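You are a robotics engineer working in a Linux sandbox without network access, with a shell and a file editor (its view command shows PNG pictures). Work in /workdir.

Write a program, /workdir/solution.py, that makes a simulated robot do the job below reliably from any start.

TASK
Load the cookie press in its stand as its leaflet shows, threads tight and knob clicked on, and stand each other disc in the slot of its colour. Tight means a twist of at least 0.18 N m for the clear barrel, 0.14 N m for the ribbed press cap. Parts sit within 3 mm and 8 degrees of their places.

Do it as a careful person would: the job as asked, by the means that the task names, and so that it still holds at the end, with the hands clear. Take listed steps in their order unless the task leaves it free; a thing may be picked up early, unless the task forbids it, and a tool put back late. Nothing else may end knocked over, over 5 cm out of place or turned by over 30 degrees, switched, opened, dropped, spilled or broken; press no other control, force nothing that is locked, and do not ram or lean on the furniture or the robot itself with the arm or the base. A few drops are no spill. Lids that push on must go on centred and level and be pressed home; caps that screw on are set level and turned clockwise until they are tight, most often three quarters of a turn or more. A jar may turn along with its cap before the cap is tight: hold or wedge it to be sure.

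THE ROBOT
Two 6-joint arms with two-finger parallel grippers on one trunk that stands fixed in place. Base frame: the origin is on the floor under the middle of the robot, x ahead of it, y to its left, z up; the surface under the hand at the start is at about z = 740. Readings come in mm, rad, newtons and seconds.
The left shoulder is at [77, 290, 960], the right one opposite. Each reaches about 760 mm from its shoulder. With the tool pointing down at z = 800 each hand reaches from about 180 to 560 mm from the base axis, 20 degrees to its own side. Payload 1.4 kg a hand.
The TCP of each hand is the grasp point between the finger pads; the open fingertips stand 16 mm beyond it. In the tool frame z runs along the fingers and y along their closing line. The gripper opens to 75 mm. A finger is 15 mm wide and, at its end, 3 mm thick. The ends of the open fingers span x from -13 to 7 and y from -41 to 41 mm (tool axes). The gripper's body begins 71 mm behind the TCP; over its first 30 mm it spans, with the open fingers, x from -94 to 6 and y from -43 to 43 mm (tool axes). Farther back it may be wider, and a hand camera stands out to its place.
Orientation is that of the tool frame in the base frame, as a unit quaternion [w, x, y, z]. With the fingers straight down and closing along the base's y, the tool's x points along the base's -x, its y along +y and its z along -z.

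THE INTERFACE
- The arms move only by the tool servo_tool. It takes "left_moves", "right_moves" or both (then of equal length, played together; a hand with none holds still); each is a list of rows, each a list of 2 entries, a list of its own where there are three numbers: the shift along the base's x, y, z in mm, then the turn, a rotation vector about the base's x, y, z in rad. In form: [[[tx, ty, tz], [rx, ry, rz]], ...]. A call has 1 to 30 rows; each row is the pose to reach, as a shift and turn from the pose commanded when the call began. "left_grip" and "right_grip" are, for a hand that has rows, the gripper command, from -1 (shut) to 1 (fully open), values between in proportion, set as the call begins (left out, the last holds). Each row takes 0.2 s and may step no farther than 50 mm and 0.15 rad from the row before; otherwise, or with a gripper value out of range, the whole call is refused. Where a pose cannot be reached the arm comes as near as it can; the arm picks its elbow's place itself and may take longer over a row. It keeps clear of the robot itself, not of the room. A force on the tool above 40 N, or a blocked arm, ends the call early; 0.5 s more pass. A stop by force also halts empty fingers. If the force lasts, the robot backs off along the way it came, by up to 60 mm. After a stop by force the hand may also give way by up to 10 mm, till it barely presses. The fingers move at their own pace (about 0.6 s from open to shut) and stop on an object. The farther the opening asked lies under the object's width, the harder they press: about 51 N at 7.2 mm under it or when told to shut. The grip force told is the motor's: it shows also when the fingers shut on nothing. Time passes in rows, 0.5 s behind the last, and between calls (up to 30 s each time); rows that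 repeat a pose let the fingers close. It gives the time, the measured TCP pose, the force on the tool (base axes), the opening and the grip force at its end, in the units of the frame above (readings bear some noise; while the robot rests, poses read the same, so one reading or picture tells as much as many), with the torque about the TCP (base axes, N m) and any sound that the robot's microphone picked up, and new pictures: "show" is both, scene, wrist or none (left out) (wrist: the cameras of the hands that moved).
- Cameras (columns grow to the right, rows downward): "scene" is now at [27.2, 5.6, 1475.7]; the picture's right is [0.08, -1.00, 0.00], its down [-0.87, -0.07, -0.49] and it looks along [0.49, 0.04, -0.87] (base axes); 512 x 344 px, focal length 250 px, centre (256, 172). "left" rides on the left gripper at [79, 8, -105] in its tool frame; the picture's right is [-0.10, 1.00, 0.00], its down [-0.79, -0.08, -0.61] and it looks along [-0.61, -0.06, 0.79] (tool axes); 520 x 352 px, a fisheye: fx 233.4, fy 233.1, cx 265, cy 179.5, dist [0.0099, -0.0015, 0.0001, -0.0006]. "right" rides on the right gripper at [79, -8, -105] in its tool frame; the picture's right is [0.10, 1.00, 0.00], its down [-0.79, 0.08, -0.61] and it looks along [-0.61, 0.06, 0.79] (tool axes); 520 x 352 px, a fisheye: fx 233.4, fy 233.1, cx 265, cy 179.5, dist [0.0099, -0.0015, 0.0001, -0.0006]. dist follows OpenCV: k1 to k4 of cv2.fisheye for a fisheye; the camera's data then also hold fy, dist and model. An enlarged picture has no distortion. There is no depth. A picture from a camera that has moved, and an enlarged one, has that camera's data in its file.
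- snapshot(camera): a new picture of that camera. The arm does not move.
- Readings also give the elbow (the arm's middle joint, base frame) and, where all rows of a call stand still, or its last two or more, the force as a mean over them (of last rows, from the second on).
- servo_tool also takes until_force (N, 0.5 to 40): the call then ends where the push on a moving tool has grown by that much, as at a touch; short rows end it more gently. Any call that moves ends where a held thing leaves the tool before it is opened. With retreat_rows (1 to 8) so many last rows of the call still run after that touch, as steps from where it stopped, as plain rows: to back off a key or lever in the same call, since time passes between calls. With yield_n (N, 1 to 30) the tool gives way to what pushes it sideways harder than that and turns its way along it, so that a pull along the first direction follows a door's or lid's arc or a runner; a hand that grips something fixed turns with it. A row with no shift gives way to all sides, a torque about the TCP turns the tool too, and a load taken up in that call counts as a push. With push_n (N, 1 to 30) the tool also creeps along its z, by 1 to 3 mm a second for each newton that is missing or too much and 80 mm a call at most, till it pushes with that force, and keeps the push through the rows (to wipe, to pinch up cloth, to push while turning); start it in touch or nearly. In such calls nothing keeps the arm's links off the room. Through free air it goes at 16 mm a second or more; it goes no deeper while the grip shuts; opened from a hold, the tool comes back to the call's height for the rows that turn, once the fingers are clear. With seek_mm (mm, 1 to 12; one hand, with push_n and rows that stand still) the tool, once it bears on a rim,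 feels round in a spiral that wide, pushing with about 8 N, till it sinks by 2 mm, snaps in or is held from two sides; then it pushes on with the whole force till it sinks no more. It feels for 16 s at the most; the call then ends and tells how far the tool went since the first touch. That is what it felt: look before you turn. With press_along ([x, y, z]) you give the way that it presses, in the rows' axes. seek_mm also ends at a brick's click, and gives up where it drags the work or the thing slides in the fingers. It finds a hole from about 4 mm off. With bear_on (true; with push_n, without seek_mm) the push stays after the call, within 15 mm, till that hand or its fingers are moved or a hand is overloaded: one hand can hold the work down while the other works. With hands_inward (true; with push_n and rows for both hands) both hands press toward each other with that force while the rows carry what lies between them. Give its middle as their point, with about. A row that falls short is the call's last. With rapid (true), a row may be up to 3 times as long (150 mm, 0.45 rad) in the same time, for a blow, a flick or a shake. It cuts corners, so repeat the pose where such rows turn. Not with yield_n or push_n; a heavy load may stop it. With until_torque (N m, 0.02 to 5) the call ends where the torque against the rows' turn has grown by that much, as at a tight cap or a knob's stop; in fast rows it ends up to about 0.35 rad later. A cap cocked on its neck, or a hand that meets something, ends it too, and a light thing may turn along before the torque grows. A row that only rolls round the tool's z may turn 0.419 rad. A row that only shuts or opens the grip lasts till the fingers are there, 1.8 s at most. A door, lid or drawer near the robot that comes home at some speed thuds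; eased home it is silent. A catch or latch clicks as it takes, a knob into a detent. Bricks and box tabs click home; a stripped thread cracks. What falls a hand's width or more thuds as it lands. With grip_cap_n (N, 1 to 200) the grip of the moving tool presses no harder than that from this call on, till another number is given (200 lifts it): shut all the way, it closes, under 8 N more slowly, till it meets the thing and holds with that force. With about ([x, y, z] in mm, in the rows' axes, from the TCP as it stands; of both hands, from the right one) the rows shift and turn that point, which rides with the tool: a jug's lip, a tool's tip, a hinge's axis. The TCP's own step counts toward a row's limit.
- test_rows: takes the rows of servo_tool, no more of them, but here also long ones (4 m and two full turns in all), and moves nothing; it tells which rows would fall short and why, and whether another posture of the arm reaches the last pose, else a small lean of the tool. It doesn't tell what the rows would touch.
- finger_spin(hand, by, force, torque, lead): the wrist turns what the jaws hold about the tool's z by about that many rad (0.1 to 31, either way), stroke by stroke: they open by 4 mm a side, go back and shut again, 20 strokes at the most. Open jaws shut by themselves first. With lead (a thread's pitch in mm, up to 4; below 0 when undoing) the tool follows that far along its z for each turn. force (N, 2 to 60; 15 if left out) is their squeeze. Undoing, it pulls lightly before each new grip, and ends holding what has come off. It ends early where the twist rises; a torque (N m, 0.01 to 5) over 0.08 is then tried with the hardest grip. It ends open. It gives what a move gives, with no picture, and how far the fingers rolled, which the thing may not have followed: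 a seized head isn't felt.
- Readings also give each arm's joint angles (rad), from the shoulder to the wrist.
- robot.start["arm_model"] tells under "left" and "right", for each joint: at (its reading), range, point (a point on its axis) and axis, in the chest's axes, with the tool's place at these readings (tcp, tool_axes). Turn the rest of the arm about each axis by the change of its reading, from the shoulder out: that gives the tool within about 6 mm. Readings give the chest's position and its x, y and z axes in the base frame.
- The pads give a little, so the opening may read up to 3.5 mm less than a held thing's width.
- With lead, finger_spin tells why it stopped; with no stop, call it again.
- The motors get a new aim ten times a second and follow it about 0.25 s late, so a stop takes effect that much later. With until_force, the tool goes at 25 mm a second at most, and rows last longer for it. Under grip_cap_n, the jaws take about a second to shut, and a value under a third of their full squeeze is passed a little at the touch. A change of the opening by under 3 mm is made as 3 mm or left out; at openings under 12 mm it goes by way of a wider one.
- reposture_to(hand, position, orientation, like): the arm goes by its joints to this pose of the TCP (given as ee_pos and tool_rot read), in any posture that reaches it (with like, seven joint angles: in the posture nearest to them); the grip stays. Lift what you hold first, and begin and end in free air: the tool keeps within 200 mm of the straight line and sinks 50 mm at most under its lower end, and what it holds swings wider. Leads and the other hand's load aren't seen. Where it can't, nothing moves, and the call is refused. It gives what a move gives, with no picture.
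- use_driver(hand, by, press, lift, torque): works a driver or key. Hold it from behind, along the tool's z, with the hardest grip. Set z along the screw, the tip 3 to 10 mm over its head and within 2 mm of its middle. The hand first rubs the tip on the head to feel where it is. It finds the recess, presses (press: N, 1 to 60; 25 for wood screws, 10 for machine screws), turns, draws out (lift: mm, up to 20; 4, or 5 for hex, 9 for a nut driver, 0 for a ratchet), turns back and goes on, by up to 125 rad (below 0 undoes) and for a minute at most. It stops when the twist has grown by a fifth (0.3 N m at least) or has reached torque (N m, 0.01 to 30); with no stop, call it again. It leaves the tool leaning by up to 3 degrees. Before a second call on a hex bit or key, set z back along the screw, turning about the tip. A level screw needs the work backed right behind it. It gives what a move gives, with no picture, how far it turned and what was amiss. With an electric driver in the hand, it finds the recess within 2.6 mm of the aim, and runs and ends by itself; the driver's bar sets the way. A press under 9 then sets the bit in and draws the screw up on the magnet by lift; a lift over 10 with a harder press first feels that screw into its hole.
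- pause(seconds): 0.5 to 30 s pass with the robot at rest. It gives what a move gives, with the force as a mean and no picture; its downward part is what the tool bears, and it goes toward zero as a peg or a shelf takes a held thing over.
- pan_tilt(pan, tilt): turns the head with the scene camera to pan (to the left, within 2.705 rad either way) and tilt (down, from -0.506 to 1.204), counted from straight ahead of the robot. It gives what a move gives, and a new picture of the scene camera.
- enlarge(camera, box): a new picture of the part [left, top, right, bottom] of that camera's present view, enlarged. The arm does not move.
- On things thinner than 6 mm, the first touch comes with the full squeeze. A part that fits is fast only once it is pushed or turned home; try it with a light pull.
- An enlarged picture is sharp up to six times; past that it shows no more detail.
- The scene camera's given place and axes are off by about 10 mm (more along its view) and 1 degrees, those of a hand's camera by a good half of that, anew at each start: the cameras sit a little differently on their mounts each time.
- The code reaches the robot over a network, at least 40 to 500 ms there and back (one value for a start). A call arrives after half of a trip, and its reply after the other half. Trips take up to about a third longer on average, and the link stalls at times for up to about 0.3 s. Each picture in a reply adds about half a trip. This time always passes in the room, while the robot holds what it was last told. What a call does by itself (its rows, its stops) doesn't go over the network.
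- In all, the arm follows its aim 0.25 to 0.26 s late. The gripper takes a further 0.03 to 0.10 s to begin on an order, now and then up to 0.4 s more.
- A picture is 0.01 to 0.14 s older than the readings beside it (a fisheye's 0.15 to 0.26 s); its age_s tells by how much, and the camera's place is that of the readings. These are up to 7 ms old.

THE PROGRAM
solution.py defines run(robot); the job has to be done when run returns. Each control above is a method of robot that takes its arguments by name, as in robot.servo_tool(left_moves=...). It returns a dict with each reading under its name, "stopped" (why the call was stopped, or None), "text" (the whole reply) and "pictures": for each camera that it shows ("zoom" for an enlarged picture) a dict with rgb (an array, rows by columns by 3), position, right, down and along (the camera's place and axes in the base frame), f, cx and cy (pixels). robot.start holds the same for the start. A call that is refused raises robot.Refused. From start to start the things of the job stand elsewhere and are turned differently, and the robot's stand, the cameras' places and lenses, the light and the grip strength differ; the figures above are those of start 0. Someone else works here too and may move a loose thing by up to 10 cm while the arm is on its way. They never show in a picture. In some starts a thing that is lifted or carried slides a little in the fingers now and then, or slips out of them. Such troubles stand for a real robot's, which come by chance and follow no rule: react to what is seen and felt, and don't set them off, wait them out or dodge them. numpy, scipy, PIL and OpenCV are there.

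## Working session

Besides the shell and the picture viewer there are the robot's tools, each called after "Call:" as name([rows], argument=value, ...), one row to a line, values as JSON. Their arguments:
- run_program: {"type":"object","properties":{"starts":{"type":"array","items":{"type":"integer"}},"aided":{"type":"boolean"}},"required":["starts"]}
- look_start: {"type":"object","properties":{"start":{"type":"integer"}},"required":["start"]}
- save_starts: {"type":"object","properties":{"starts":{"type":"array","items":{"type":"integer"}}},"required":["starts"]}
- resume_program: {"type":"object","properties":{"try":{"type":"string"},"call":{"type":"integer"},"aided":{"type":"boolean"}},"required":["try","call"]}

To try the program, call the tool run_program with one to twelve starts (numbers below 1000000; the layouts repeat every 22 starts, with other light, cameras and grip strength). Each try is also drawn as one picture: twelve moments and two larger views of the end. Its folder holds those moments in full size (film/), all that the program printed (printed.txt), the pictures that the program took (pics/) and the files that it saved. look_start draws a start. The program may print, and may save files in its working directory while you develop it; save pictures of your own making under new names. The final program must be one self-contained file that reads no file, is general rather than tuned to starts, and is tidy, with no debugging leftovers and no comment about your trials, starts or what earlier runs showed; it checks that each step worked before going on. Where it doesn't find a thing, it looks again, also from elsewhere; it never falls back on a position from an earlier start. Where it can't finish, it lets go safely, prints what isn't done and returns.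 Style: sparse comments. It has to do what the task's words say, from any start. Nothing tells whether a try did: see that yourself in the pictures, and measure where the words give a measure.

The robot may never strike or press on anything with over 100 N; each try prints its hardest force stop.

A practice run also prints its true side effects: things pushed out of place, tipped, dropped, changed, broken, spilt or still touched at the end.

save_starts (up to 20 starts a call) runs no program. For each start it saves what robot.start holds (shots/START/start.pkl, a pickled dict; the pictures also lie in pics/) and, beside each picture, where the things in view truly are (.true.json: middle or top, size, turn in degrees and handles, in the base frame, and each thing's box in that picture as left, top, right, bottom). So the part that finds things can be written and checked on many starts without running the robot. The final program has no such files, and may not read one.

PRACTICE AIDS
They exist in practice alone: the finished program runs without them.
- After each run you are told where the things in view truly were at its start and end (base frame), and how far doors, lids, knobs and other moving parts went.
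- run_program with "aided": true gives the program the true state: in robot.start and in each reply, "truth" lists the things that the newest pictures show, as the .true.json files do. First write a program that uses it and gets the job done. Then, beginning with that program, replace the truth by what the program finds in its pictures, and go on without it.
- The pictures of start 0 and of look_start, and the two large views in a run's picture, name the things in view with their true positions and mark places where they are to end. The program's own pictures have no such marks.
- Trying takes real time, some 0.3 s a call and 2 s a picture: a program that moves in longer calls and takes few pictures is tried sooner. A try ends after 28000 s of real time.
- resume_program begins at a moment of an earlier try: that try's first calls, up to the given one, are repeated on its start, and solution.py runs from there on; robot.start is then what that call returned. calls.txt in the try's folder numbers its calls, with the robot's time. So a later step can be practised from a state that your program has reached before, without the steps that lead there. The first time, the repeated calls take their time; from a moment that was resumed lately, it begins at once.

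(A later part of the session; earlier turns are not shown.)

Call:
run_program(starts=[324,325,326,327,328,329,330,331,332,333,334,335])

```text
start 324: the program ran to its end; ended at 689 s after 365 calls; force stops 0; side effects: none; picture: runs/058_start324/film.png
truly, at the start (base frame, mm): slate press stand middle [418.0, -34.0, 755.0], turned -83.0 degrees; nozzle ring middle [572.0, 207.0, 750.0], turned 158.0 degrees; tree disc middle [324.0, 281.0, 759.0], turned -97.0 degrees; chilled dough log middle [300.0, -304.0, 765.0], turned -165.0 degrees; press piston middle [583.0, -154.0, 779.0], turned -134.0 degrees; star disc middle [581.0, -35.0, 769.0], turned 32.0 degrees; heart disc middle [543.0, 26.0, 769.0], turned 32.0 degrees; fish disc middle [601.0, -66.0, 769.0], turned 32.0 degrees; shell disc middle [562.0, -5.0, 769.0], turned 32.0 degrees; clear barrel middle [470.0, 287.0, 764.0], turned 121.0 degrees; ribbed press cap middle [572.0, -293.0, 748.0], turned 49.0 degrees; black palm knob middle [453.0, -354.0, 754.0], turned 3.0 degrees; disc rest middle [324.0, 281.0, 749.0], turned 83.0 degrees; dough coaster middle [375.0, -335.0, 742.0], turned 90.0 degrees; white disc holder middle [572.0, -20.0, 749.0], turned -58.0 degrees; purple lead middle [365.0, 420.0, 742.0]
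truly, at the end (base frame, mm): slate press stand middle [418.0, -34.0, 755.0], turned -83.0 degrees; nozzle ring middle [408.0, 50.0, 772.0], turned 95.0 degrees; tree disc middle [409.0, 50.0, 770.0], turned -143.0 degrees; chilled dough log middle [409.0, 50.0, 797.0], turned -143.0 degrees; press piston middle [409.0, 50.0, 861.0], turned -99.0 degrees; star disc middle [420.0, -39.0, 772.0], turned -172.0 degrees; heart disc middle [424.0, -74.0, 772.0], turned -174.0 degrees; fish disc middle [426.0, -109.0, 772.0], turned -173.0 degrees; shell disc middle [430.0, -144.0, 772.0], turned -173.0 degrees; clear barrel middle [408.0, 50.0, 819.0], turned 130.0 degrees; ribbed press cap middle [408.0, 50.0, 864.0], turned 97.0 degrees; black palm knob middle [409.0, 50.0, 902.0], turned 55.0 degrees; purple lead middle [365.0, 420.0, 742.0]; blue lead middle [364.0, 536.0, 742.0]; disc rest middle [324.0, 281.0, 749.0], turned 83.0 degrees; dough coaster middle [375.0, -335.0, 742.0], turned 90.0 degrees

start 325: the program ran to its end; ended at 790 s after 448 calls; force stops 0; side effects: none; picture: runs/058_start325/film.png
truly, at the start (base frame, mm): slate press stand middle [414.0, -34.0, 755.0], turned -80.0 degrees; nozzle ring middle [281.0, 72.0, 750.0], turned -170.0 degrees; tree disc middle [393.0, 339.0, 759.0], turned -75.0 degrees; chilled dough log middle [222.0, -254.0, 765.0], turned 179.0 degrees; press piston middle [294.0, -198.0, 779.0], turned -171.0 degrees; heart disc middle [542.0, 124.0, 769.0], turned 0.0 degrees; shell disc middle [542.0, 88.0, 769.0], turned 0.0 degrees; clear barrel middle [294.0, 237.0, 764.0], turned -12.0 degrees; ribbed press cap middle [450.0, -247.0, 748.0], turned -145.0 degrees; black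 palm knob middle [297.0, -63.0, 754.0], turned 95.0 degrees; disc rest middle [393.0, 339.0, 749.0], turned 105.0 degrees; dough coaster middle [325.0, -285.0, 742.0], turned 90.0 degrees; white disc holder middle [542.0, 70.0, 749.0], turned -90.0 degrees; purple round plug middle [413.0, 444.0, 746.0], turned -90.0 degrees; purple lead middle [315.0, 470.0, 742.0]; purple work lamp middle [520.0, 445.0, 784.0], turned -90.0 degrees
truly, at the end (base frame, mm): slate press stand middle [414.0, -34.0, 755.0], turned -80.0 degrees; nozzle ring middle [398.0, 49.0, 772.0], turned -141.0 degrees; tree disc middle [399.0, 50.0, 770.0], turned -96.0 degrees; chilled dough log middle [398.0, 50.0, 797.0], turned -8.0 degrees; press piston middle [398.0, 50.0, 861.0], turned -175.0 degrees; star disc middle [416.0, -39.0, 772.0], turned 11.0 degrees; heart disc middle [421.0, -73.0, 772.0], turned 10.0 degrees; fish disc middle [428.0, -108.0, 772.0], turned -170.0 degrees; shell disc middle [433.0, -143.0, 772.0], turned -169.0 degrees; clear barrel middle [398.0, 49.0, 819.0], turned 149.0 degrees; ribbed press cap middle [398.0, 49.0, 864.0], turned -103.0 degrees; black palm knob middle [398.0, 50.0, 902.0], turned 121.0 degrees; purple lead middle [315.0, 470.0, 742.0]; blue lead middle [315.0, 586.0, 742.0]; dough coaster middle [325.0, -285.0, 742.0], turned 90.0 degrees; purple round plug middle [413.0, 444.0, 746.0], turned -90.0 degrees

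start 326: the program ran to its end; ended at 706 s after 402 calls; force stops 0; side effects: none; picture: runs/058_start326/film.png
truly, at the start (base frame, mm): slate press stand middle [427.0, -10.0, 755.0], turned -89.0 degrees; nozzle ring middle [315.0, 97.0, 750.0], turned 78.0 degrees; tree disc middle [331.0, 281.0, 759.0], turned -100.0 degrees; chilled dough log middle [318.0, -231.0, 765.0], turned 155.0 degrees; press piston middle [599.0, -262.0, 779.0], turned 99.0 degrees; star disc middle [581.0, -55.0, 769.0], turned 21.0 degrees; heart disc middle [555.0, 12.0, 769.0], turned 21.0 degrees; fish disc middle [594.0, -89.0, 769.0], turned 21.0 degrees; clear barrel middle [516.0, 272.0, 764.0], turned 15.0 degrees; ribbed press cap middle [570.0, -184.0, 748.0], turned 168.0 degrees; black palm knob middle [424.0, -240.0, 754.0], turned -55.0 degrees; dough coaster middle [375.0, -335.0, 742.0], turned 90.0 degrees; disc rest middle [331.0, 281.0, 749.0], turned 80.0 degrees; white disc holder middle [574.0, -38.0, 749.0], turned -69.0 degrees; purple lead middle [365.0, 420.0, 742.0]; purple round plug middle [463.0, 394.0, 746.0], turned -90.0 degrees
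truly, at the end (base frame, mm): slate press stand middle [428.0, -10.0, 755.0], turned -89.0 degrees; nozzle ring middle [426.0, 75.0, 772.0], turned 89.0 degrees; tree disc middle [426.0, 76.0, 770.0], turned -132.0 degrees; chilled dough log middle [426.0, 74.0, 797.0], turned 118.0 degrees; press piston middle [427.0, 75.0, 861.0], turned 144.0 degrees; star disc middle [429.0, -14.0, 772.0], turned -179.0 degrees; heart disc middle [428.0, -49.0, 772.0], turned -179.0 degrees; fish disc middle [430.0, -84.0, 772.0], turned -179.0 degrees; shell disc middle [428.0, -120.0, 772.0], turned -179.0 degrees; clear barrel middle [426.0, 75.0, 819.0], turned 165.0 degrees; ribbed press cap middle [426.0, 75.0, 864.0], turned -164.0 degrees; black palm knob middle [427.0, 75.0, 902.0], turned -26.0 degrees; purple lead middle [365.0, 420.0, 742.0]; blue lead middle [365.0, 536.0, 742.0]; dough coaster middle [375.0, -335.0, 742.0], turned 90.0 degrees; disc rest middle [331.0, 281.0, 749.0], turned 80.0 degrees

start 327: the program ran to its end; ended at 783 s after 414 calls; force stops 0; side effects: none; picture: runs/058_start327/film.png
truly, at the start (base frame, mm): slate press stand middle [453.0, -152.0, 755.0], turned -100.0 degrees; nozzle ring middle [592.0, 27.0, 750.0], turned -130.0 degrees; tree disc middle [331.0, 100.0, 759.0], turned -83.0 degrees; chilled dough log middle [317.0, -215.0, 765.0], turned 68.0 degrees; press piston middle [548.0, -342.0, 779.0], turned 2.0 degrees; star disc middle [601.0, -148.0, 769.0], turned 10.0 degrees; heart disc middle [589.0, -77.0, 769.0], turned 10.0 degrees; shell disc middle [595.0, -112.0, 769.0], turned 10.0 degrees; clear barrel middle [569.0, 155.0, 764.0], turned 88.0 degrees; ribbed press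 cap middle [530.0, -430.0, 748.0], turned 138.0 degrees; black palm knob middle [331.0, -279.0, 754.0], turned -82.0 degrees; disc rest middle [331.0, 100.0, 749.0], turned 97.0 degrees; dough coaster middle [375.0, -435.0, 742.0], turned 90.0 degrees; purple lead middle [365.0, 320.0, 742.0]; white disc holder middle [598.0, -130.0, 749.0], turned -80.0 degrees; purple round plug middle [463.0, 294.0, 746.0], turned -90.0 degrees
truly, at the end (base frame, mm): slate press stand middle [453.0, -151.0, 755.0], turned -100.0 degrees; nozzle ring middle [468.0, -68.0, 772.0], turned -162.0 degrees; tree disc middle [468.0, -68.0, 770.0], turned -115.0 degrees; chilled dough log middle [468.0, -69.0, 797.0], turned 86.0 degrees; press piston middle [469.0, -68.0, 861.0], turned 36.0 degrees; star disc middle [451.0, -156.0, 772.0], turned -9.0 degrees; heart disc middle [445.0, -190.0, 772.0], turned 170.0 degrees; fish disc middle [439.0, -225.0, 772.0], turned 170.0 degrees; shell disc middle [433.0, -260.0, 772.0], turned 170.0 degrees; clear barrel middle [468.0, -68.0, 819.0], turned -53.0 degrees; ribbed press cap middle [468.0, -68.0, 864.0], turned -175.0 degrees; black palm knob middle [469.0, -68.0, 902.0], turned -47.0 degrees; blue lead middle [365.0, 436.0, 742.0]; dough coaster middle [375.0, -435.0, 742.0], turned 90.0 degrees; purple lead middle [365.0, 320.0, 742.0]; blue flat plug middle [462.0, 462.0, 745.0], turned -90.0 degrees

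start 328: the program ran to its end; ended at 625 s after 378 calls; force stops 0; side effects: none; picture: runs/058_start328/film.png
truly, at the start (base frame, mm): slate press stand middle [459.0, -78.0, 755.0], turned 97.0 degrees; nozzle ring middle [317.0, 167.0, 750.0], turned -30.0 degrees; tree disc middle [363.0, 307.0, 759.0], turned -107.0 degrees; chilled dough log middle [417.0, -264.0, 768.0], turned 163.0 degrees; press piston middle [330.0, -202.0, 779.0], turned -141.0 degrees; star disc middle [590.0, -55.0, 769.0], turned 6.0 degrees; heart disc middle [583.0, 17.0, 769.0], turned 6.0 degrees; fish disc middle [593.0, -91.0, 769.0], turned 6.0 degrees; shell disc middle [586.0, -19.0, 769.0], turned 6.0 degrees; clear barrel middle [577.0, 228.0, 764.0], turned -100.0 degrees; ribbed press cap middle [339.0, -21.0, 748.0], turned 173.0 degrees; black palm knob middle [467.0, -328.0, 754.0], turned -175.0 degrees; dough coaster middle [389.0, -296.0, 742.0], turned 87.0 degrees; disc rest middle [363.0, 307.0, 749.0], turned 73.0 degrees; white disc holder middle [588.0, -37.0, 749.0], turned -84.0 degrees; purple lead middle [365.0, 420.0, 742.0]
truly, at the end (base frame, mm): slate press stand middle [459.0, -78.0, 755.0], turned 97.0 degrees; nozzle ring middle [469.0, -162.0, 772.0], turned -85.0 degrees; chilled dough log middle [471.0, -163.0, 797.0], turned 167.0 degrees; press piston middle [470.0, -162.0, 861.0], turned -135.0 degrees; star disc middle [460.0, -73.0, 772.0], turned -171.0 degrees; heart disc middle [454.0, -38.0, 772.0], turned -173.0 degrees; fish disc middle [451.0, -3.0, 772.0], turned -173.0 degrees; shell disc middle [445.0, 31.0, 772.0], turned -173.0 degrees; clear barrel middle [469.0, -162.0, 819.0],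 turned 79.0 degrees; ribbed press cap middle [469.0, -162.0, 864.0], turned 149.0 degrees; black palm knob middle [470.0, -162.0, 902.0], turned -153.0 degrees; purple lead middle [365.0, 420.0, 742.0]; blue lead middle [365.0, 536.0, 742.0]; disc rest middle [363.0, 307.0, 749.0], turned 73.0 degrees; dough coaster middle [389.0, -296.0, 742.0], turned 87.0 degrees; purple flat plug middle [462.0, 446.0, 745.0], turned -90.0 degrees

start 329: the program ran to its end; ended at 781 s after 406 calls; force stops 0; side effects: none; picture: runs/058_start329/film.png
truly, at the start (base frame, mm): slate press stand middle [366.0, -14.0, 755.0], turned -89.0 degrees; nozzle ring middle [222.0, 38.0, 750.0], turned -113.0 degrees; tree disc middle [236.0, 294.0, 759.0], turned -99.0 degrees; chilled dough log middle [302.0, -203.0, 765.0], turned 3.0 degrees; press piston middle [329.0, 192.0, 779.0], turned 167.0 degrees; star disc middle [481.0, -113.0, 769.0], turned 7.0 degrees; heart disc middle [473.0, -41.0, 769.0], turned 7.0 degrees; fish disc middle [485.0, -148.0, 769.0], turned 7.0 degrees; shell disc middle [477.0, -77.0, 769.0], turned 7.0 degrees; clear barrel middle [461.0, 223.0, 764.0], turned -108.0 degrees; ribbed press cap middle [215.0, -195.0, 748.0], turned -140.0 degrees; black palm knob middle [252.0, -87.0, 754.0], turned 65.0 degrees; white disc holder middle [479.0, -95.0, 749.0], turned -83.0 degrees; dough coaster middle [275.0, -335.0, 742.0], turned 90.0 degrees; disc rest middle [236.0, 294.0, 749.0], turned 81.0 degrees; cookie press leaflet middle [654.0, -55.0, 873.0], turned -88.0 degrees
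truly, at the end (base frame, mm): slate press stand middle [366.0, -14.0, 755.0], turned -89.0 degrees; nozzle ring middle [365.0, 71.0, 772.0], turned 149.0 degrees; tree disc middle [366.0, 71.0, 770.0], turned -85.0 degrees; chilled dough log middle [366.0, 70.0, 797.0], turned 32.0 degrees; press piston middle [366.0, 70.0, 861.0], turned 153.0 degrees; star disc middle [367.0, -20.0, 772.0], turned 0.0 degrees; heart disc middle [367.0, -55.0, 772.0], turned -180.0 degrees; fish disc middle [366.0, -90.0, 772.0], turned -180.0 degrees; shell disc middle [368.0, -125.0, 772.0], turned -180.0 degrees; clear barrel middle [365.0, 71.0, 819.0], turned 134.0 degrees; ribbed press cap middle [365.0, 71.0, 864.0], turned -158.0 degrees; black palm knob middle [366.0, 70.0, 902.0], turned 81.0 degrees; purple lead middle [265.0, 420.0, 742.0]; blue lead middle [264.0, 536.0, 742.0]; disc rest middle [236.0, 294.0, 749.0], turned 81.0 degrees; dough coaster middle [275.0, -335.0, 742.0], turned 90.0 degrees

start 330: the program ran to its end; ended at 988 s after 460 calls; force stops 0; side effects: none; picture: runs/058_start330/film.png
truly, at the start (base frame, mm): slate press stand middle [440.0, -141.0, 755.0], turned -94.0 degrees; nozzle ring middle [344.0, 68.0, 750.0], turned 84.0 degrees; tree disc middle [421.0, 259.0, 759.0], turned -122.0 degrees; chilled dough log middle [583.0, -228.0, 765.0], turned 139.0 degrees; press piston middle [328.0, -226.0, 779.0], turned -128.0 degrees; star disc middle [569.0, -21.0, 769.0], turned 16.0 degrees; heart disc middle [549.0, 49.0, 769.0], turned 16.0 degrees; fish disc middle [578.0, -55.0, 769.0], turned 16.0 degrees; shell disc middle [559.0, 14.0, 769.0], turned 16.0 degrees; clear barrel middle [548.0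, 232.0, 764.0], turned 40.0 degrees; ribbed press cap middle [307.0, -130.0, 748.0], turned 177.0 degrees; black palm knob middle [541.0, -138.0, 754.0], turned 88.0 degrees; dough coaster middle [375.0, -335.0, 742.0], turned 90.0 degrees; disc rest middle [421.0, 259.0, 749.0], turned 58.0 degrees; purple lead middle [365.0, 420.0, 742.0]; white disc holder middle [564.0, -3.0, 749.0], turned -74.0 degrees
truly, at the end (base frame, mm): slate press stand middle [440.0, -141.0, 755.0], turned -94.0 degrees; nozzle ring middle [445.0, -56.0, 772.0], turned 84.0 degrees; chilled dough log middle [445.0, -57.0, 797.0], turned 147.0 degrees; press piston middle [446.0, -56.0, 861.0], turned -117.0 degrees; star disc middle [440.0, -146.0, 772.0], turned 177.0 degrees; heart disc middle [436.0, -180.0, 772.0], turned -5.0 degrees; fish disc middle [436.0, -216.0, 772.0], turned 176.0 degrees; shell disc middle [431.0, -250.0, 772.0], turned 176.0 degrees; clear barrel middle [445.0, -56.0, 819.0], turned 88.0 degrees; ribbed press cap middle [445.0, -56.0, 864.0], turned 156.0 degrees; black palm knob middle [446.0, -56.0, 902.0], turned 100.0 degrees; purple lead middle [365.0, 420.0, 742.0]; blue lead middle [365.0, 536.0, 742.0]; dough coaster middle [375.0, -335.0, 742.0], turned 90.0 degrees; purple flat plug middle [462.0, 446.0, 745.0], turned -90.0 degrees; purple round plug middle [463.0, 394.0, 746.0], turned -90.0 degrees

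start 331: the program ran to its end; ended at 889 s after 496 calls; force stops 0; side effects: none; picture: runs/058_start331/film.png
truly, at the start (base frame, mm): slate press stand middle [618.0, 103.0, 755.0], turned -101.0 degrees; nozzle ring middle [450.0, -41.0, 750.0], turned -143.0 degrees; tree disc middle [493.0, 98.0, 759.0], turned -77.0 degrees; chilled dough log middle [440.0, -289.0, 765.0], turned -23.0 degrees; press piston middle [525.0, -321.0, 779.0], turned -174.0 degrees; star disc middle [561.0, -223.0, 769.0], turned -3.0 degrees; heart disc middle [564.0, -151.0, 769.0], turned -3.0 degrees; fish disc middle [559.0, -259.0, 769.0], turned -3.0 degrees; shell disc middle [563.0, -187.0, 769.0], turned -3.0 degrees; clear barrel middle [392.0, 191.0, 764.0], turned -120.0 degrees; ribbed press cap middle [708.0, -199.0, 748.0], turned 1.0 degrees; black palm knob middle [567.0, -388.0, 754.0], turned -61.0 degrees; disc rest middle [493.0, 98.0, 749.0], turned 103.0 degrees; purple lead middle [465.0, 320.0, 742.0]; purple round plug middle [563.0, 294.0, 746.0], turned -90.0 degrees; dough coaster middle [475.0, -435.0, 742.0], turned 90.0 degrees
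truly, at the end (base frame, mm): slate press stand middle [618.0, 103.0, 755.0], turned -101.0 degrees; nozzle ring middle [634.0, 186.0, 772.0], turned -102.0 degrees; tree disc middle [634.0, 186.0, 770.0], turned -92.0 degrees; chilled dough log middle [635.0, 186.0, 797.0], turned 43.0 degrees; press piston middle [635.0, 186.0, 861.0], turned -110.0 degrees; star disc middle [616.0, 98.0, 772.0], turned -11.0 degrees; heart disc middle [610.0, 63.0, 772.0], turned -11.0 degrees; fish disc middle [605.0, 29.0, 772.0], turned -10.0 degrees; shell disc middle [596.0, -5.0, 772.0], turned -11.0 degrees; clear barrel middle [634.0, 186.0, 819.0], turned 158.0 degrees; ribbed press cap middle [634.0, 186.0, 864.0], turned 19.0 degrees; black palm knob middle [635.0, 186.0, 902.0], turned 19.0 degrees; blue lead middle [464.0, 436.0, 742.0]

start 332: the program ran to its end; ended at 754 s after 366 calls; force stops 0; side effects: none; picture: runs/058_start332/film.png
truly, at the start (base frame, mm): slate press stand middle [457.0, -82.0, 755.0], turned -92.0 degrees; nozzle ring middle [632.0, -14.0, 750.0], turned 91.0 degrees; tree disc middle [419.0, 124.0, 759.0], turned -82.0 degrees; chilled dough log middle [478.0, -300.0, 765.0], turned 39.0 degrees; press piston middle [324.0, -203.0, 779.0], turned 142.0 degrees; star disc middle [573.0, -166.0, 769.0], turned -1.0 degrees; heart disc middle [574.0, -94.0, 769.0], turned -1.0 degrees; fish disc middle [573.0, -202.0, 769.0], turned -1.0 degrees; shell disc middle [574.0, -130.0, 769.0], turned -1.0 degrees; clear barrel middle [507.0, 128.0, 764.0], turned 61.0 degrees; ribbed press cap middle [559.0, -388.0, 748.0], turned -123.0 degrees; black palm knob middle [382.0, -283.0, 754.0], turned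 31.0 degrees; dough coaster middle [425.0, -385.0, 742.0], turned 90.0 degrees; disc rest middle [419.0, 124.0, 749.0], turned 98.0 degrees; white disc holder middle [574.0, -148.0, 749.0], turned -91.0 degrees; purple lead middle [415.0, 370.0, 742.0]
truly, at the end (base frame, mm): slate press stand middle [457.0, -82.0, 755.0], turned -92.0 degrees; nozzle ring middle [461.0, 3.0, 772.0], turned 146.0 degrees; tree disc middle [461.0, 2.0, 770.0], turned -102.0 degrees; chilled dough log middle [461.0, 4.0, 797.0], turned 66.0 degrees; press piston middle [461.0, 3.0, 861.0], turned 167.0 degrees; star disc middle [458.0, -88.0, 772.0], turned -3.0 degrees; heart disc middle [456.0, -123.0, 772.0], turned 177.0 degrees; fish disc middle [455.0, -157.0, 772.0], turned 178.0 degrees; shell disc middle [453.0, -192.0, 772.0], turned 178.0 degrees; clear barrel middle [461.0, 3.0, 819.0], turned 150.0 degrees; ribbed press cap middle [461.0, 3.0, 864.0], turned -65.0 degrees; black palm knob middle [461.0, 3.0, 902.0], turned 73.0 degrees; blue lead middle [415.0, 486.0, 742.0]; dough coaster middle [425.0, -385.0, 742.0], turned 90.0 degrees; purple lead middle [415.0, 370.0, 742.0]

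start 333: the program ran to its end; ended at 417 s after 234 calls; force stops 0; side effects: none; picture: runs/058_start333/film.png
truly, at the start (base frame, mm): slate press stand middle [459.0, 58.0, 755.0], turned -100.0 degrees; nozzle ring middle [291.0, 251.0, 750.0], turned -148.0 degrees; tree disc middle [394.0, 386.0, 759.0], turned -117.0 degrees; chilled dough log middle [488.0, -206.0, 765.0], turned -76.0 degrees; press piston middle [335.0, 103.0, 779.0], turned 54.0 degrees; heart disc middle [591.0, 115.0, 769.0], turned 0.0 degrees; fish disc middle [590.0, 7.0, 769.0], turned 0.0 degrees; shell disc middle [591.0, 79.0, 769.0], turned 0.0 degrees; clear barrel middle [518.0, 286.0, 764.0], turned 176.0 degrees; ribbed press cap middle [312.0, -11.0, 748.0], turned 163.0 degrees; black palm knob middle [380.0, -157.0, 754.0], turned 125.0 degrees; dough coaster middle [375.0, -235.0, 742.0], turned 90.0 degrees; disc rest middle [394.0, 386.0, 749.0], turned 63.0 degrees; purple lead middle [365.0, 520.0, 742.0]; purple round plug middle [463.0, 494.0, 746.0], turned -90.0 degrees; white disc holder middle [591.0, 61.0, 749.0], turned -90.0 degrees
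truly, at the end (base frame, mm): slate press stand middle [459.0, 58.0, 755.0], turned -100.0 degrees; nozzle ring middle [475.0, 142.0, 772.0], turned 140.0 degrees; tree disc middle [474.0, 142.0, 770.0], turned -100.0 degrees; chilled dough log middle [488.0, -206.0, 765.0], turned -76.0 degrees; press piston middle [335.0, 103.0, 779.0], turned 54.0 degrees; star disc middle [592.0, 44.0, 769.0], turned 180.0 degrees; heart disc middle [459.0, 52.0, 772.0], turned 170.0 degrees; fish disc middle [592.0, 8.0, 769.0], turned 180.0 degrees; shell disc middle [445.0, -16.0, 772.0], turned 170.0 degrees; clear barrel middle [317.0, 190.0, 787.0], turned 77.0 degrees; ribbed press cap middle [312.0, -11.0, 748.0], turned 163.0 degrees; black palm knob middle [380.0, -157.0, 754.0], turned 125.0 degrees; purple lead middle [365.0, 520.0, 742.0]; disc rest middle [394.0, 386.0, 749.0], turned 63.0 degrees; blue lead middle [364.0, 636.0, 742.0]; dough coaster middle [375.0, -235.0, 742.0], turned 90.0 degrees
Stopped: the clear barrel is not where it was. Not done: clear barrel, dough log, piston, press cap, palm knob, star disc, heart disc, fish disc, shell disc

start 334: the program ran to its end; ended at 677 s after 402 calls; force stops 0; side effects: none; picture: runs/058_start334/film.png
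truly, at the start (base frame, mm): slate press stand middle [428.0, 141.0, 755.0], turned -96.0 degrees; nozzle ring middle [547.0, 339.0, 750.0], turned -162.0 degrees; tree disc middle [298.0, 457.0, 759.0], turned -105.0 degrees; chilled dough log middle [591.0, -206.0, 765.0], turned 87.0 degrees; press piston middle [492.0, -167.0, 779.0], turned -165.0 degrees; star disc middle [560.0, 124.0, 769.0], turned -6.0 degrees; heart disc middle [568.0, 196.0, 769.0], turned -6.0 degrees; shell disc middle [564.0, 160.0, 769.0], turned -6.0 degrees; clear barrel middle [423.0, 359.0, 764.0], turned -77.0 degrees; ribbed press cap middle [297.0, 101.0, 748.0], turned 68.0 degrees; black palm knob middle [407.0, -55.0, 754.0], turned -91.0 degrees; dough coaster middle [325.0, -185.0, 742.0], turned 90.0 degrees; disc rest middle [298.0, 457.0, 749.0], turned 75.0 degrees; white disc holder middle [562.0, 142.0, 749.0], turned -96.0 degrees; purple round plug middle [413.0, 544.0, 746.0], turned -90.0 degrees; purple lead middle [315.0, 570.0, 742.0]
truly, at the end (base frame, mm): slate press stand middle [428.0, 141.0, 755.0], turned -96.0 degrees; nozzle ring middle [438.0, 226.0, 772.0], turned -158.0 degrees; tree disc middle [437.0, 226.0, 770.0], turned -145.0 degrees; chilled dough log middle [438.0, 226.0, 797.0], turned 129.0 degrees; press piston middle [438.0, 226.0, 861.0], turned -128.0 degrees; star disc middle [427.0, 136.0, 772.0], turned -6.0 degrees; heart disc middle [425.0, 101.0, 772.0], turned 174.0 degrees; fish disc middle [419.0, 66.0, 772.0], turned 173.0 degrees; shell disc middle [416.0, 32.0, 772.0], turned 174.0 degrees; clear barrel middle [438.0, 226.0, 819.0], turned -108.0 degrees; ribbed press cap middle [438.0, 226.0, 864.0], turned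 104.0 degrees; black palm knob middle [438.0, 226.0, 902.0], turned -52.0 degrees; disc rest middle [298.0, 457.0, 749.0], turned 75.0 degrees; purple lead middle [315.0, 570.0, 742.0]; blue lead middle [315.0, 686.0, 742.0]; purple round plug middle [413.0, 544.0, 746.0], turned -90.0 degrees

start 335: the program ran to its end; ended at 636 s after 367 calls; force stops 0; side effects: none; picture: runs/058_start335/film.png
truly, at the start (base frame, mm): slate press stand middle [381.0, -48.0, 755.0], turned -91.0 degrees; nozzle ring middle [280.0, 126.0, 750.0], turned -89.0 degrees; tree disc middle [270.0, 215.0, 759.0], turned -114.0 degrees; chilled dough log middle [432.0, -299.0, 765.0], turned 83.0 degrees; press piston middle [253.0, -225.0, 779.0], turned -10.0 degrees; star disc middle [528.0, -96.0, 769.0], turned 12.0 degrees; heart disc middle [514.0, -26.0, 769.0], turned 12.0 degrees; fish disc middle [536.0, -132.0, 769.0], turned 12.0 degrees; clear barrel middle [553.0, 131.0, 764.0], turned -106.0 degrees; ribbed press cap middle [235.0, -43.0, 748.0], turned 53.0 degrees; black palm knob middle [252.0, -412.0, 754.0], turned 73.0 degrees; dough coaster middle [325.0, -385.0, 742.0], turned 90.0 degrees; disc rest middle [270.0, 215.0, 749.0], turned 66.0 degrees; white disc holder middle [525.0, -79.0, 749.0], turned -78.0 degrees; purple lead middle [315.0, 370.0, 742.0]; purple round plug middle [413.0, 344.0, 746.0], turned -90.0 degrees
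truly, at the end (base frame, mm): slate press stand middle [381.0, -47.0, 755.0], turned -91.0 degrees; nozzle ring middle [382.0, 37.0, 772.0], turned -93.0 degrees; tree disc middle [383.0, 37.0, 770.0], turned -122.0 degrees; chilled dough log middle [383.0, 38.0, 797.0], turned 118.0 degrees; press piston middle [383.0, 38.0, 861.0], turned -41.0 degrees; star disc middle [382.0, -53.0, 772.0], turned -1.0 degrees; heart disc middle [381.0, -88.0, 772.0], turned 179.0 degrees; fish disc middle [378.0, -123.0, 772.0], turned 179.0 degrees; shell disc middle [378.0, -157.0, 772.0], turned 179.0 degrees; clear barrel middle [382.0, 37.0, 819.0], turned 92.0 degrees; ribbed press cap middle [382.0, 37.0, 864.0], turned -24.0 degrees; black palm knob middle [383.0, 38.0, 902.0], turned -152.0 degrees; blue lead middle [315.0, 486.0, 742.0]; purple lead middle [315.0, 370.0, 742.0]; dough coaster middle [325.0, -385.0, 742.0], turned 90.0 degrees; disc rest middle [270.0, 215.0, 749.0], turned 66.0 degrees
```

```bash
cd /workdir; ls runs/058_start333 runs/058_start333/pics | head -150 | tr '\n' ' '; echo; cut -c1-150 runs/058_start333/calls.txt | sed -n 130,240p; cat runs/058_start333/printed.txt
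```

```text
runs/058_start333: calls.txt film film.png pics printed.txt solution.py  runs/058_start333/pics: 000_left.json 000_left.png 000_right.json 000_right.png 000_scene.json 000_scene.png 001_zoom.json 001_zoom.png 004_zoom.json 004_zoom.png 008_scene.json 008_scene.png 009_zoom.json 009_zoom.png 010_zoom.json 010_zoom.png 013_left.json 013_left.png 015_left.json 015_left.png 019_right.json 019_right.png 022_right.json 022_right.png 026_zoom.json 026_zoom.png 037_zoom.json 037_zoom.png 040_zoom.json 040_zoom.png 054_zoom.json 054_zoom.png 057_zoom.json 057_zoom.png 060_zoom.json 060_zoom.png 071_zoom.json 071_zoom.png 074_zoom.json 074_zoom.png 088_zoom.json 088_zoom.png 098_zoom.json 098_zoom.png 101_zoom.json 101_zoom.png 112_zoom.json 112_zoom.png 115_zoom.json 115_zoom.png 129_zoom.json 129_zoom.png 132_zoom.json 132_zoom.png 140_zoom.json 140_zoom.png 142_zoom.json 142_zoom.png 152_zoom.json 152_zoom.png 154_zoom.json 154_zoom.png 156_zoom.json 156_zoom.png 157_zoom.json 157_zoom.png 159_zoom.json 159_zoom.png 167_zoom.json 167_zoom.png 176_zoom.json 176_zoom.png 187_scene.json 187_scene.png 188_zoom.json 188_zoom.png 189_zoom.json 189_zoom.png 190_zoom.json 190_zoom.png 191_zoom.json 191_zoom.png 192_zoom.json 192_zoom.png 193_zoom.json 193_zoom.png 196_zoom.json 196_zoom.png 199_scene.json 199_scene.png 200_zoom.json 200_zoom.png 201_zoom.json 201_zoom.png 202_zoom.json 202_zoom.png 203_zoom.json 203_zoom.png 204_zoom.json 204_zoom.png 205_zoom.json 205_zoom.png 208_zoom.json 208_zoom.png 211_scene.json 211_scene.png 212_zoom.json 212_zoom.png 213_zoom.json 213_zoom.png 214_zoom.json 214_zoom.png 215_zoom.json 215_zoom.png 216_zoom.json 216_zoom.png 217_zoom.json 217_zoom.png 219_zoom.json 219_zoom.png 223_scene.json 223_scene.png 224_zoom.json 224_zoom.png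 225_zoom.json 225_zoom.png 226_zoom.json 226_zoom.png 227_zoom.json 227_zoom.png 228_zoom.json 228_zoom.png 229_zoom.json 229_zoom.png 232_zoom.json 232_zoom.png 235_scene.json 235_scene.png 236_zoom.json 236_zoom.png 237_zoom.json 
130 182.9 s enlarge
131 183.1 s enlarge
132 183.3 s enlarge
133 189.2 s servo_tool
134 189.3 s enlarge
135 190.7 s servo_tool
136 193.1 s servo_tool
137 193.9 s servo_tool
138 196.0 s servo_tool
139 197.7 s servo_tool
140 202.2 s servo_tool
141 202.3 s enlarge
142 203.6 s servo_tool
143 205.2 s servo_tool
144 206.1 s servo_tool
145 207.1 s servo_tool
146 208.9 s servo_tool
147 215.0 s servo_tool
148 215.1 s enlarge
149 216.5 s servo_tool
150 218.6 s servo_tool
151 219.4 s servo_tool
152 221.3 s servo_tool
153 223.9 s servo_tool
154 224.7 s reposture_to
155 226.6 s servo_tool
156 227.8 s servo_tool
157 231.4 s servo_tool
158 232.5 s pan_tilt
159 232.7 s enlarge
160 232.9 s enlarge
161 235.9 s enlarge
162 236.1 s enlarge
163 239.0 s enlarge
164 242.9 s enlarge
165 251.8 s servo_tool
166 251.9 s enlarge
167 254.3 s servo_tool
168 258.8 s servo_tool
169 259.9 s pan_tilt
170 260.1 s enlarge
171 260.2 s enlarge
172 263.4 s enlarge
173 263.6 s enlarge
174 266.6 s enlarge
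175 270.5 s enlarge
176 279.3 s servo_tool
177 279.4 s enlarge
178 282.0 s servo_tool
179 286.5 s servo_tool
180 287.6 s pan_tilt
181 287.8 s enlarge
182 287.9 s enlarge
183 290.9 s enlarge
184 291.1 s enlarge
185 294.4 s enlarge
186 297.6 s enlarge
187 302.6 s servo_tool
188 302.7 s enlarge
189 305.0 s servo_tool
190 309.3 s servo_tool
191 310.4 s pan_tilt
192 310.5 s enlarge
193 310.7 s enlarge
194 313.7 s enlarge
195 313.9 s enlarge
196 316.6 s enlarge
197 320.3 s enlarge
198 329.1 s servo_tool
199 329.2 s enlarge
200 331.6 s servo_tool
201 336.0 s servo_tool
202 337.1 s pan_tilt
203 337.3 s enlarge
204 337.5 s enlarge
205 340.6 s enlarge
206 340.9 s enlarge
207 343.4 s enlarge
208 347.3 s enlarge
209 354.9 s servo_tool
210 355.0 s enlarge
211 357.5 s servo_tool
212 361.9 s servo_tool
213 363.0 s pan_tilt
214 363.2 s enlarge
215 363.3 s enlarge
216 366.6 s enlarge
217 366.8 s enlarge
218 369.7 s enlarge
219 373.9 s enlarge
220 383.1 s servo_tool
221 383.2 s enlarge
222 385.6 s servo_tool
223 390.0 s servo_tool
224 391.1 s pan_tilt
225 391.3 s enlarge
226 391.5 s enlarge
227 394.4 s enlarge
228 394.6 s enlarge
229 397.3 s enlarge
230 400.8 s enlarge
231 409.7 s servo_tool
232 409.8 s enlarge
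233 412.1 s servo_tool
234 416.6 s servo_tool
Stopped: the clear barrel is not where it was. Not done: clear barrel, dough log, piston, press cap, palm knob, star disc, heart disc, fish disc, shell disc
```

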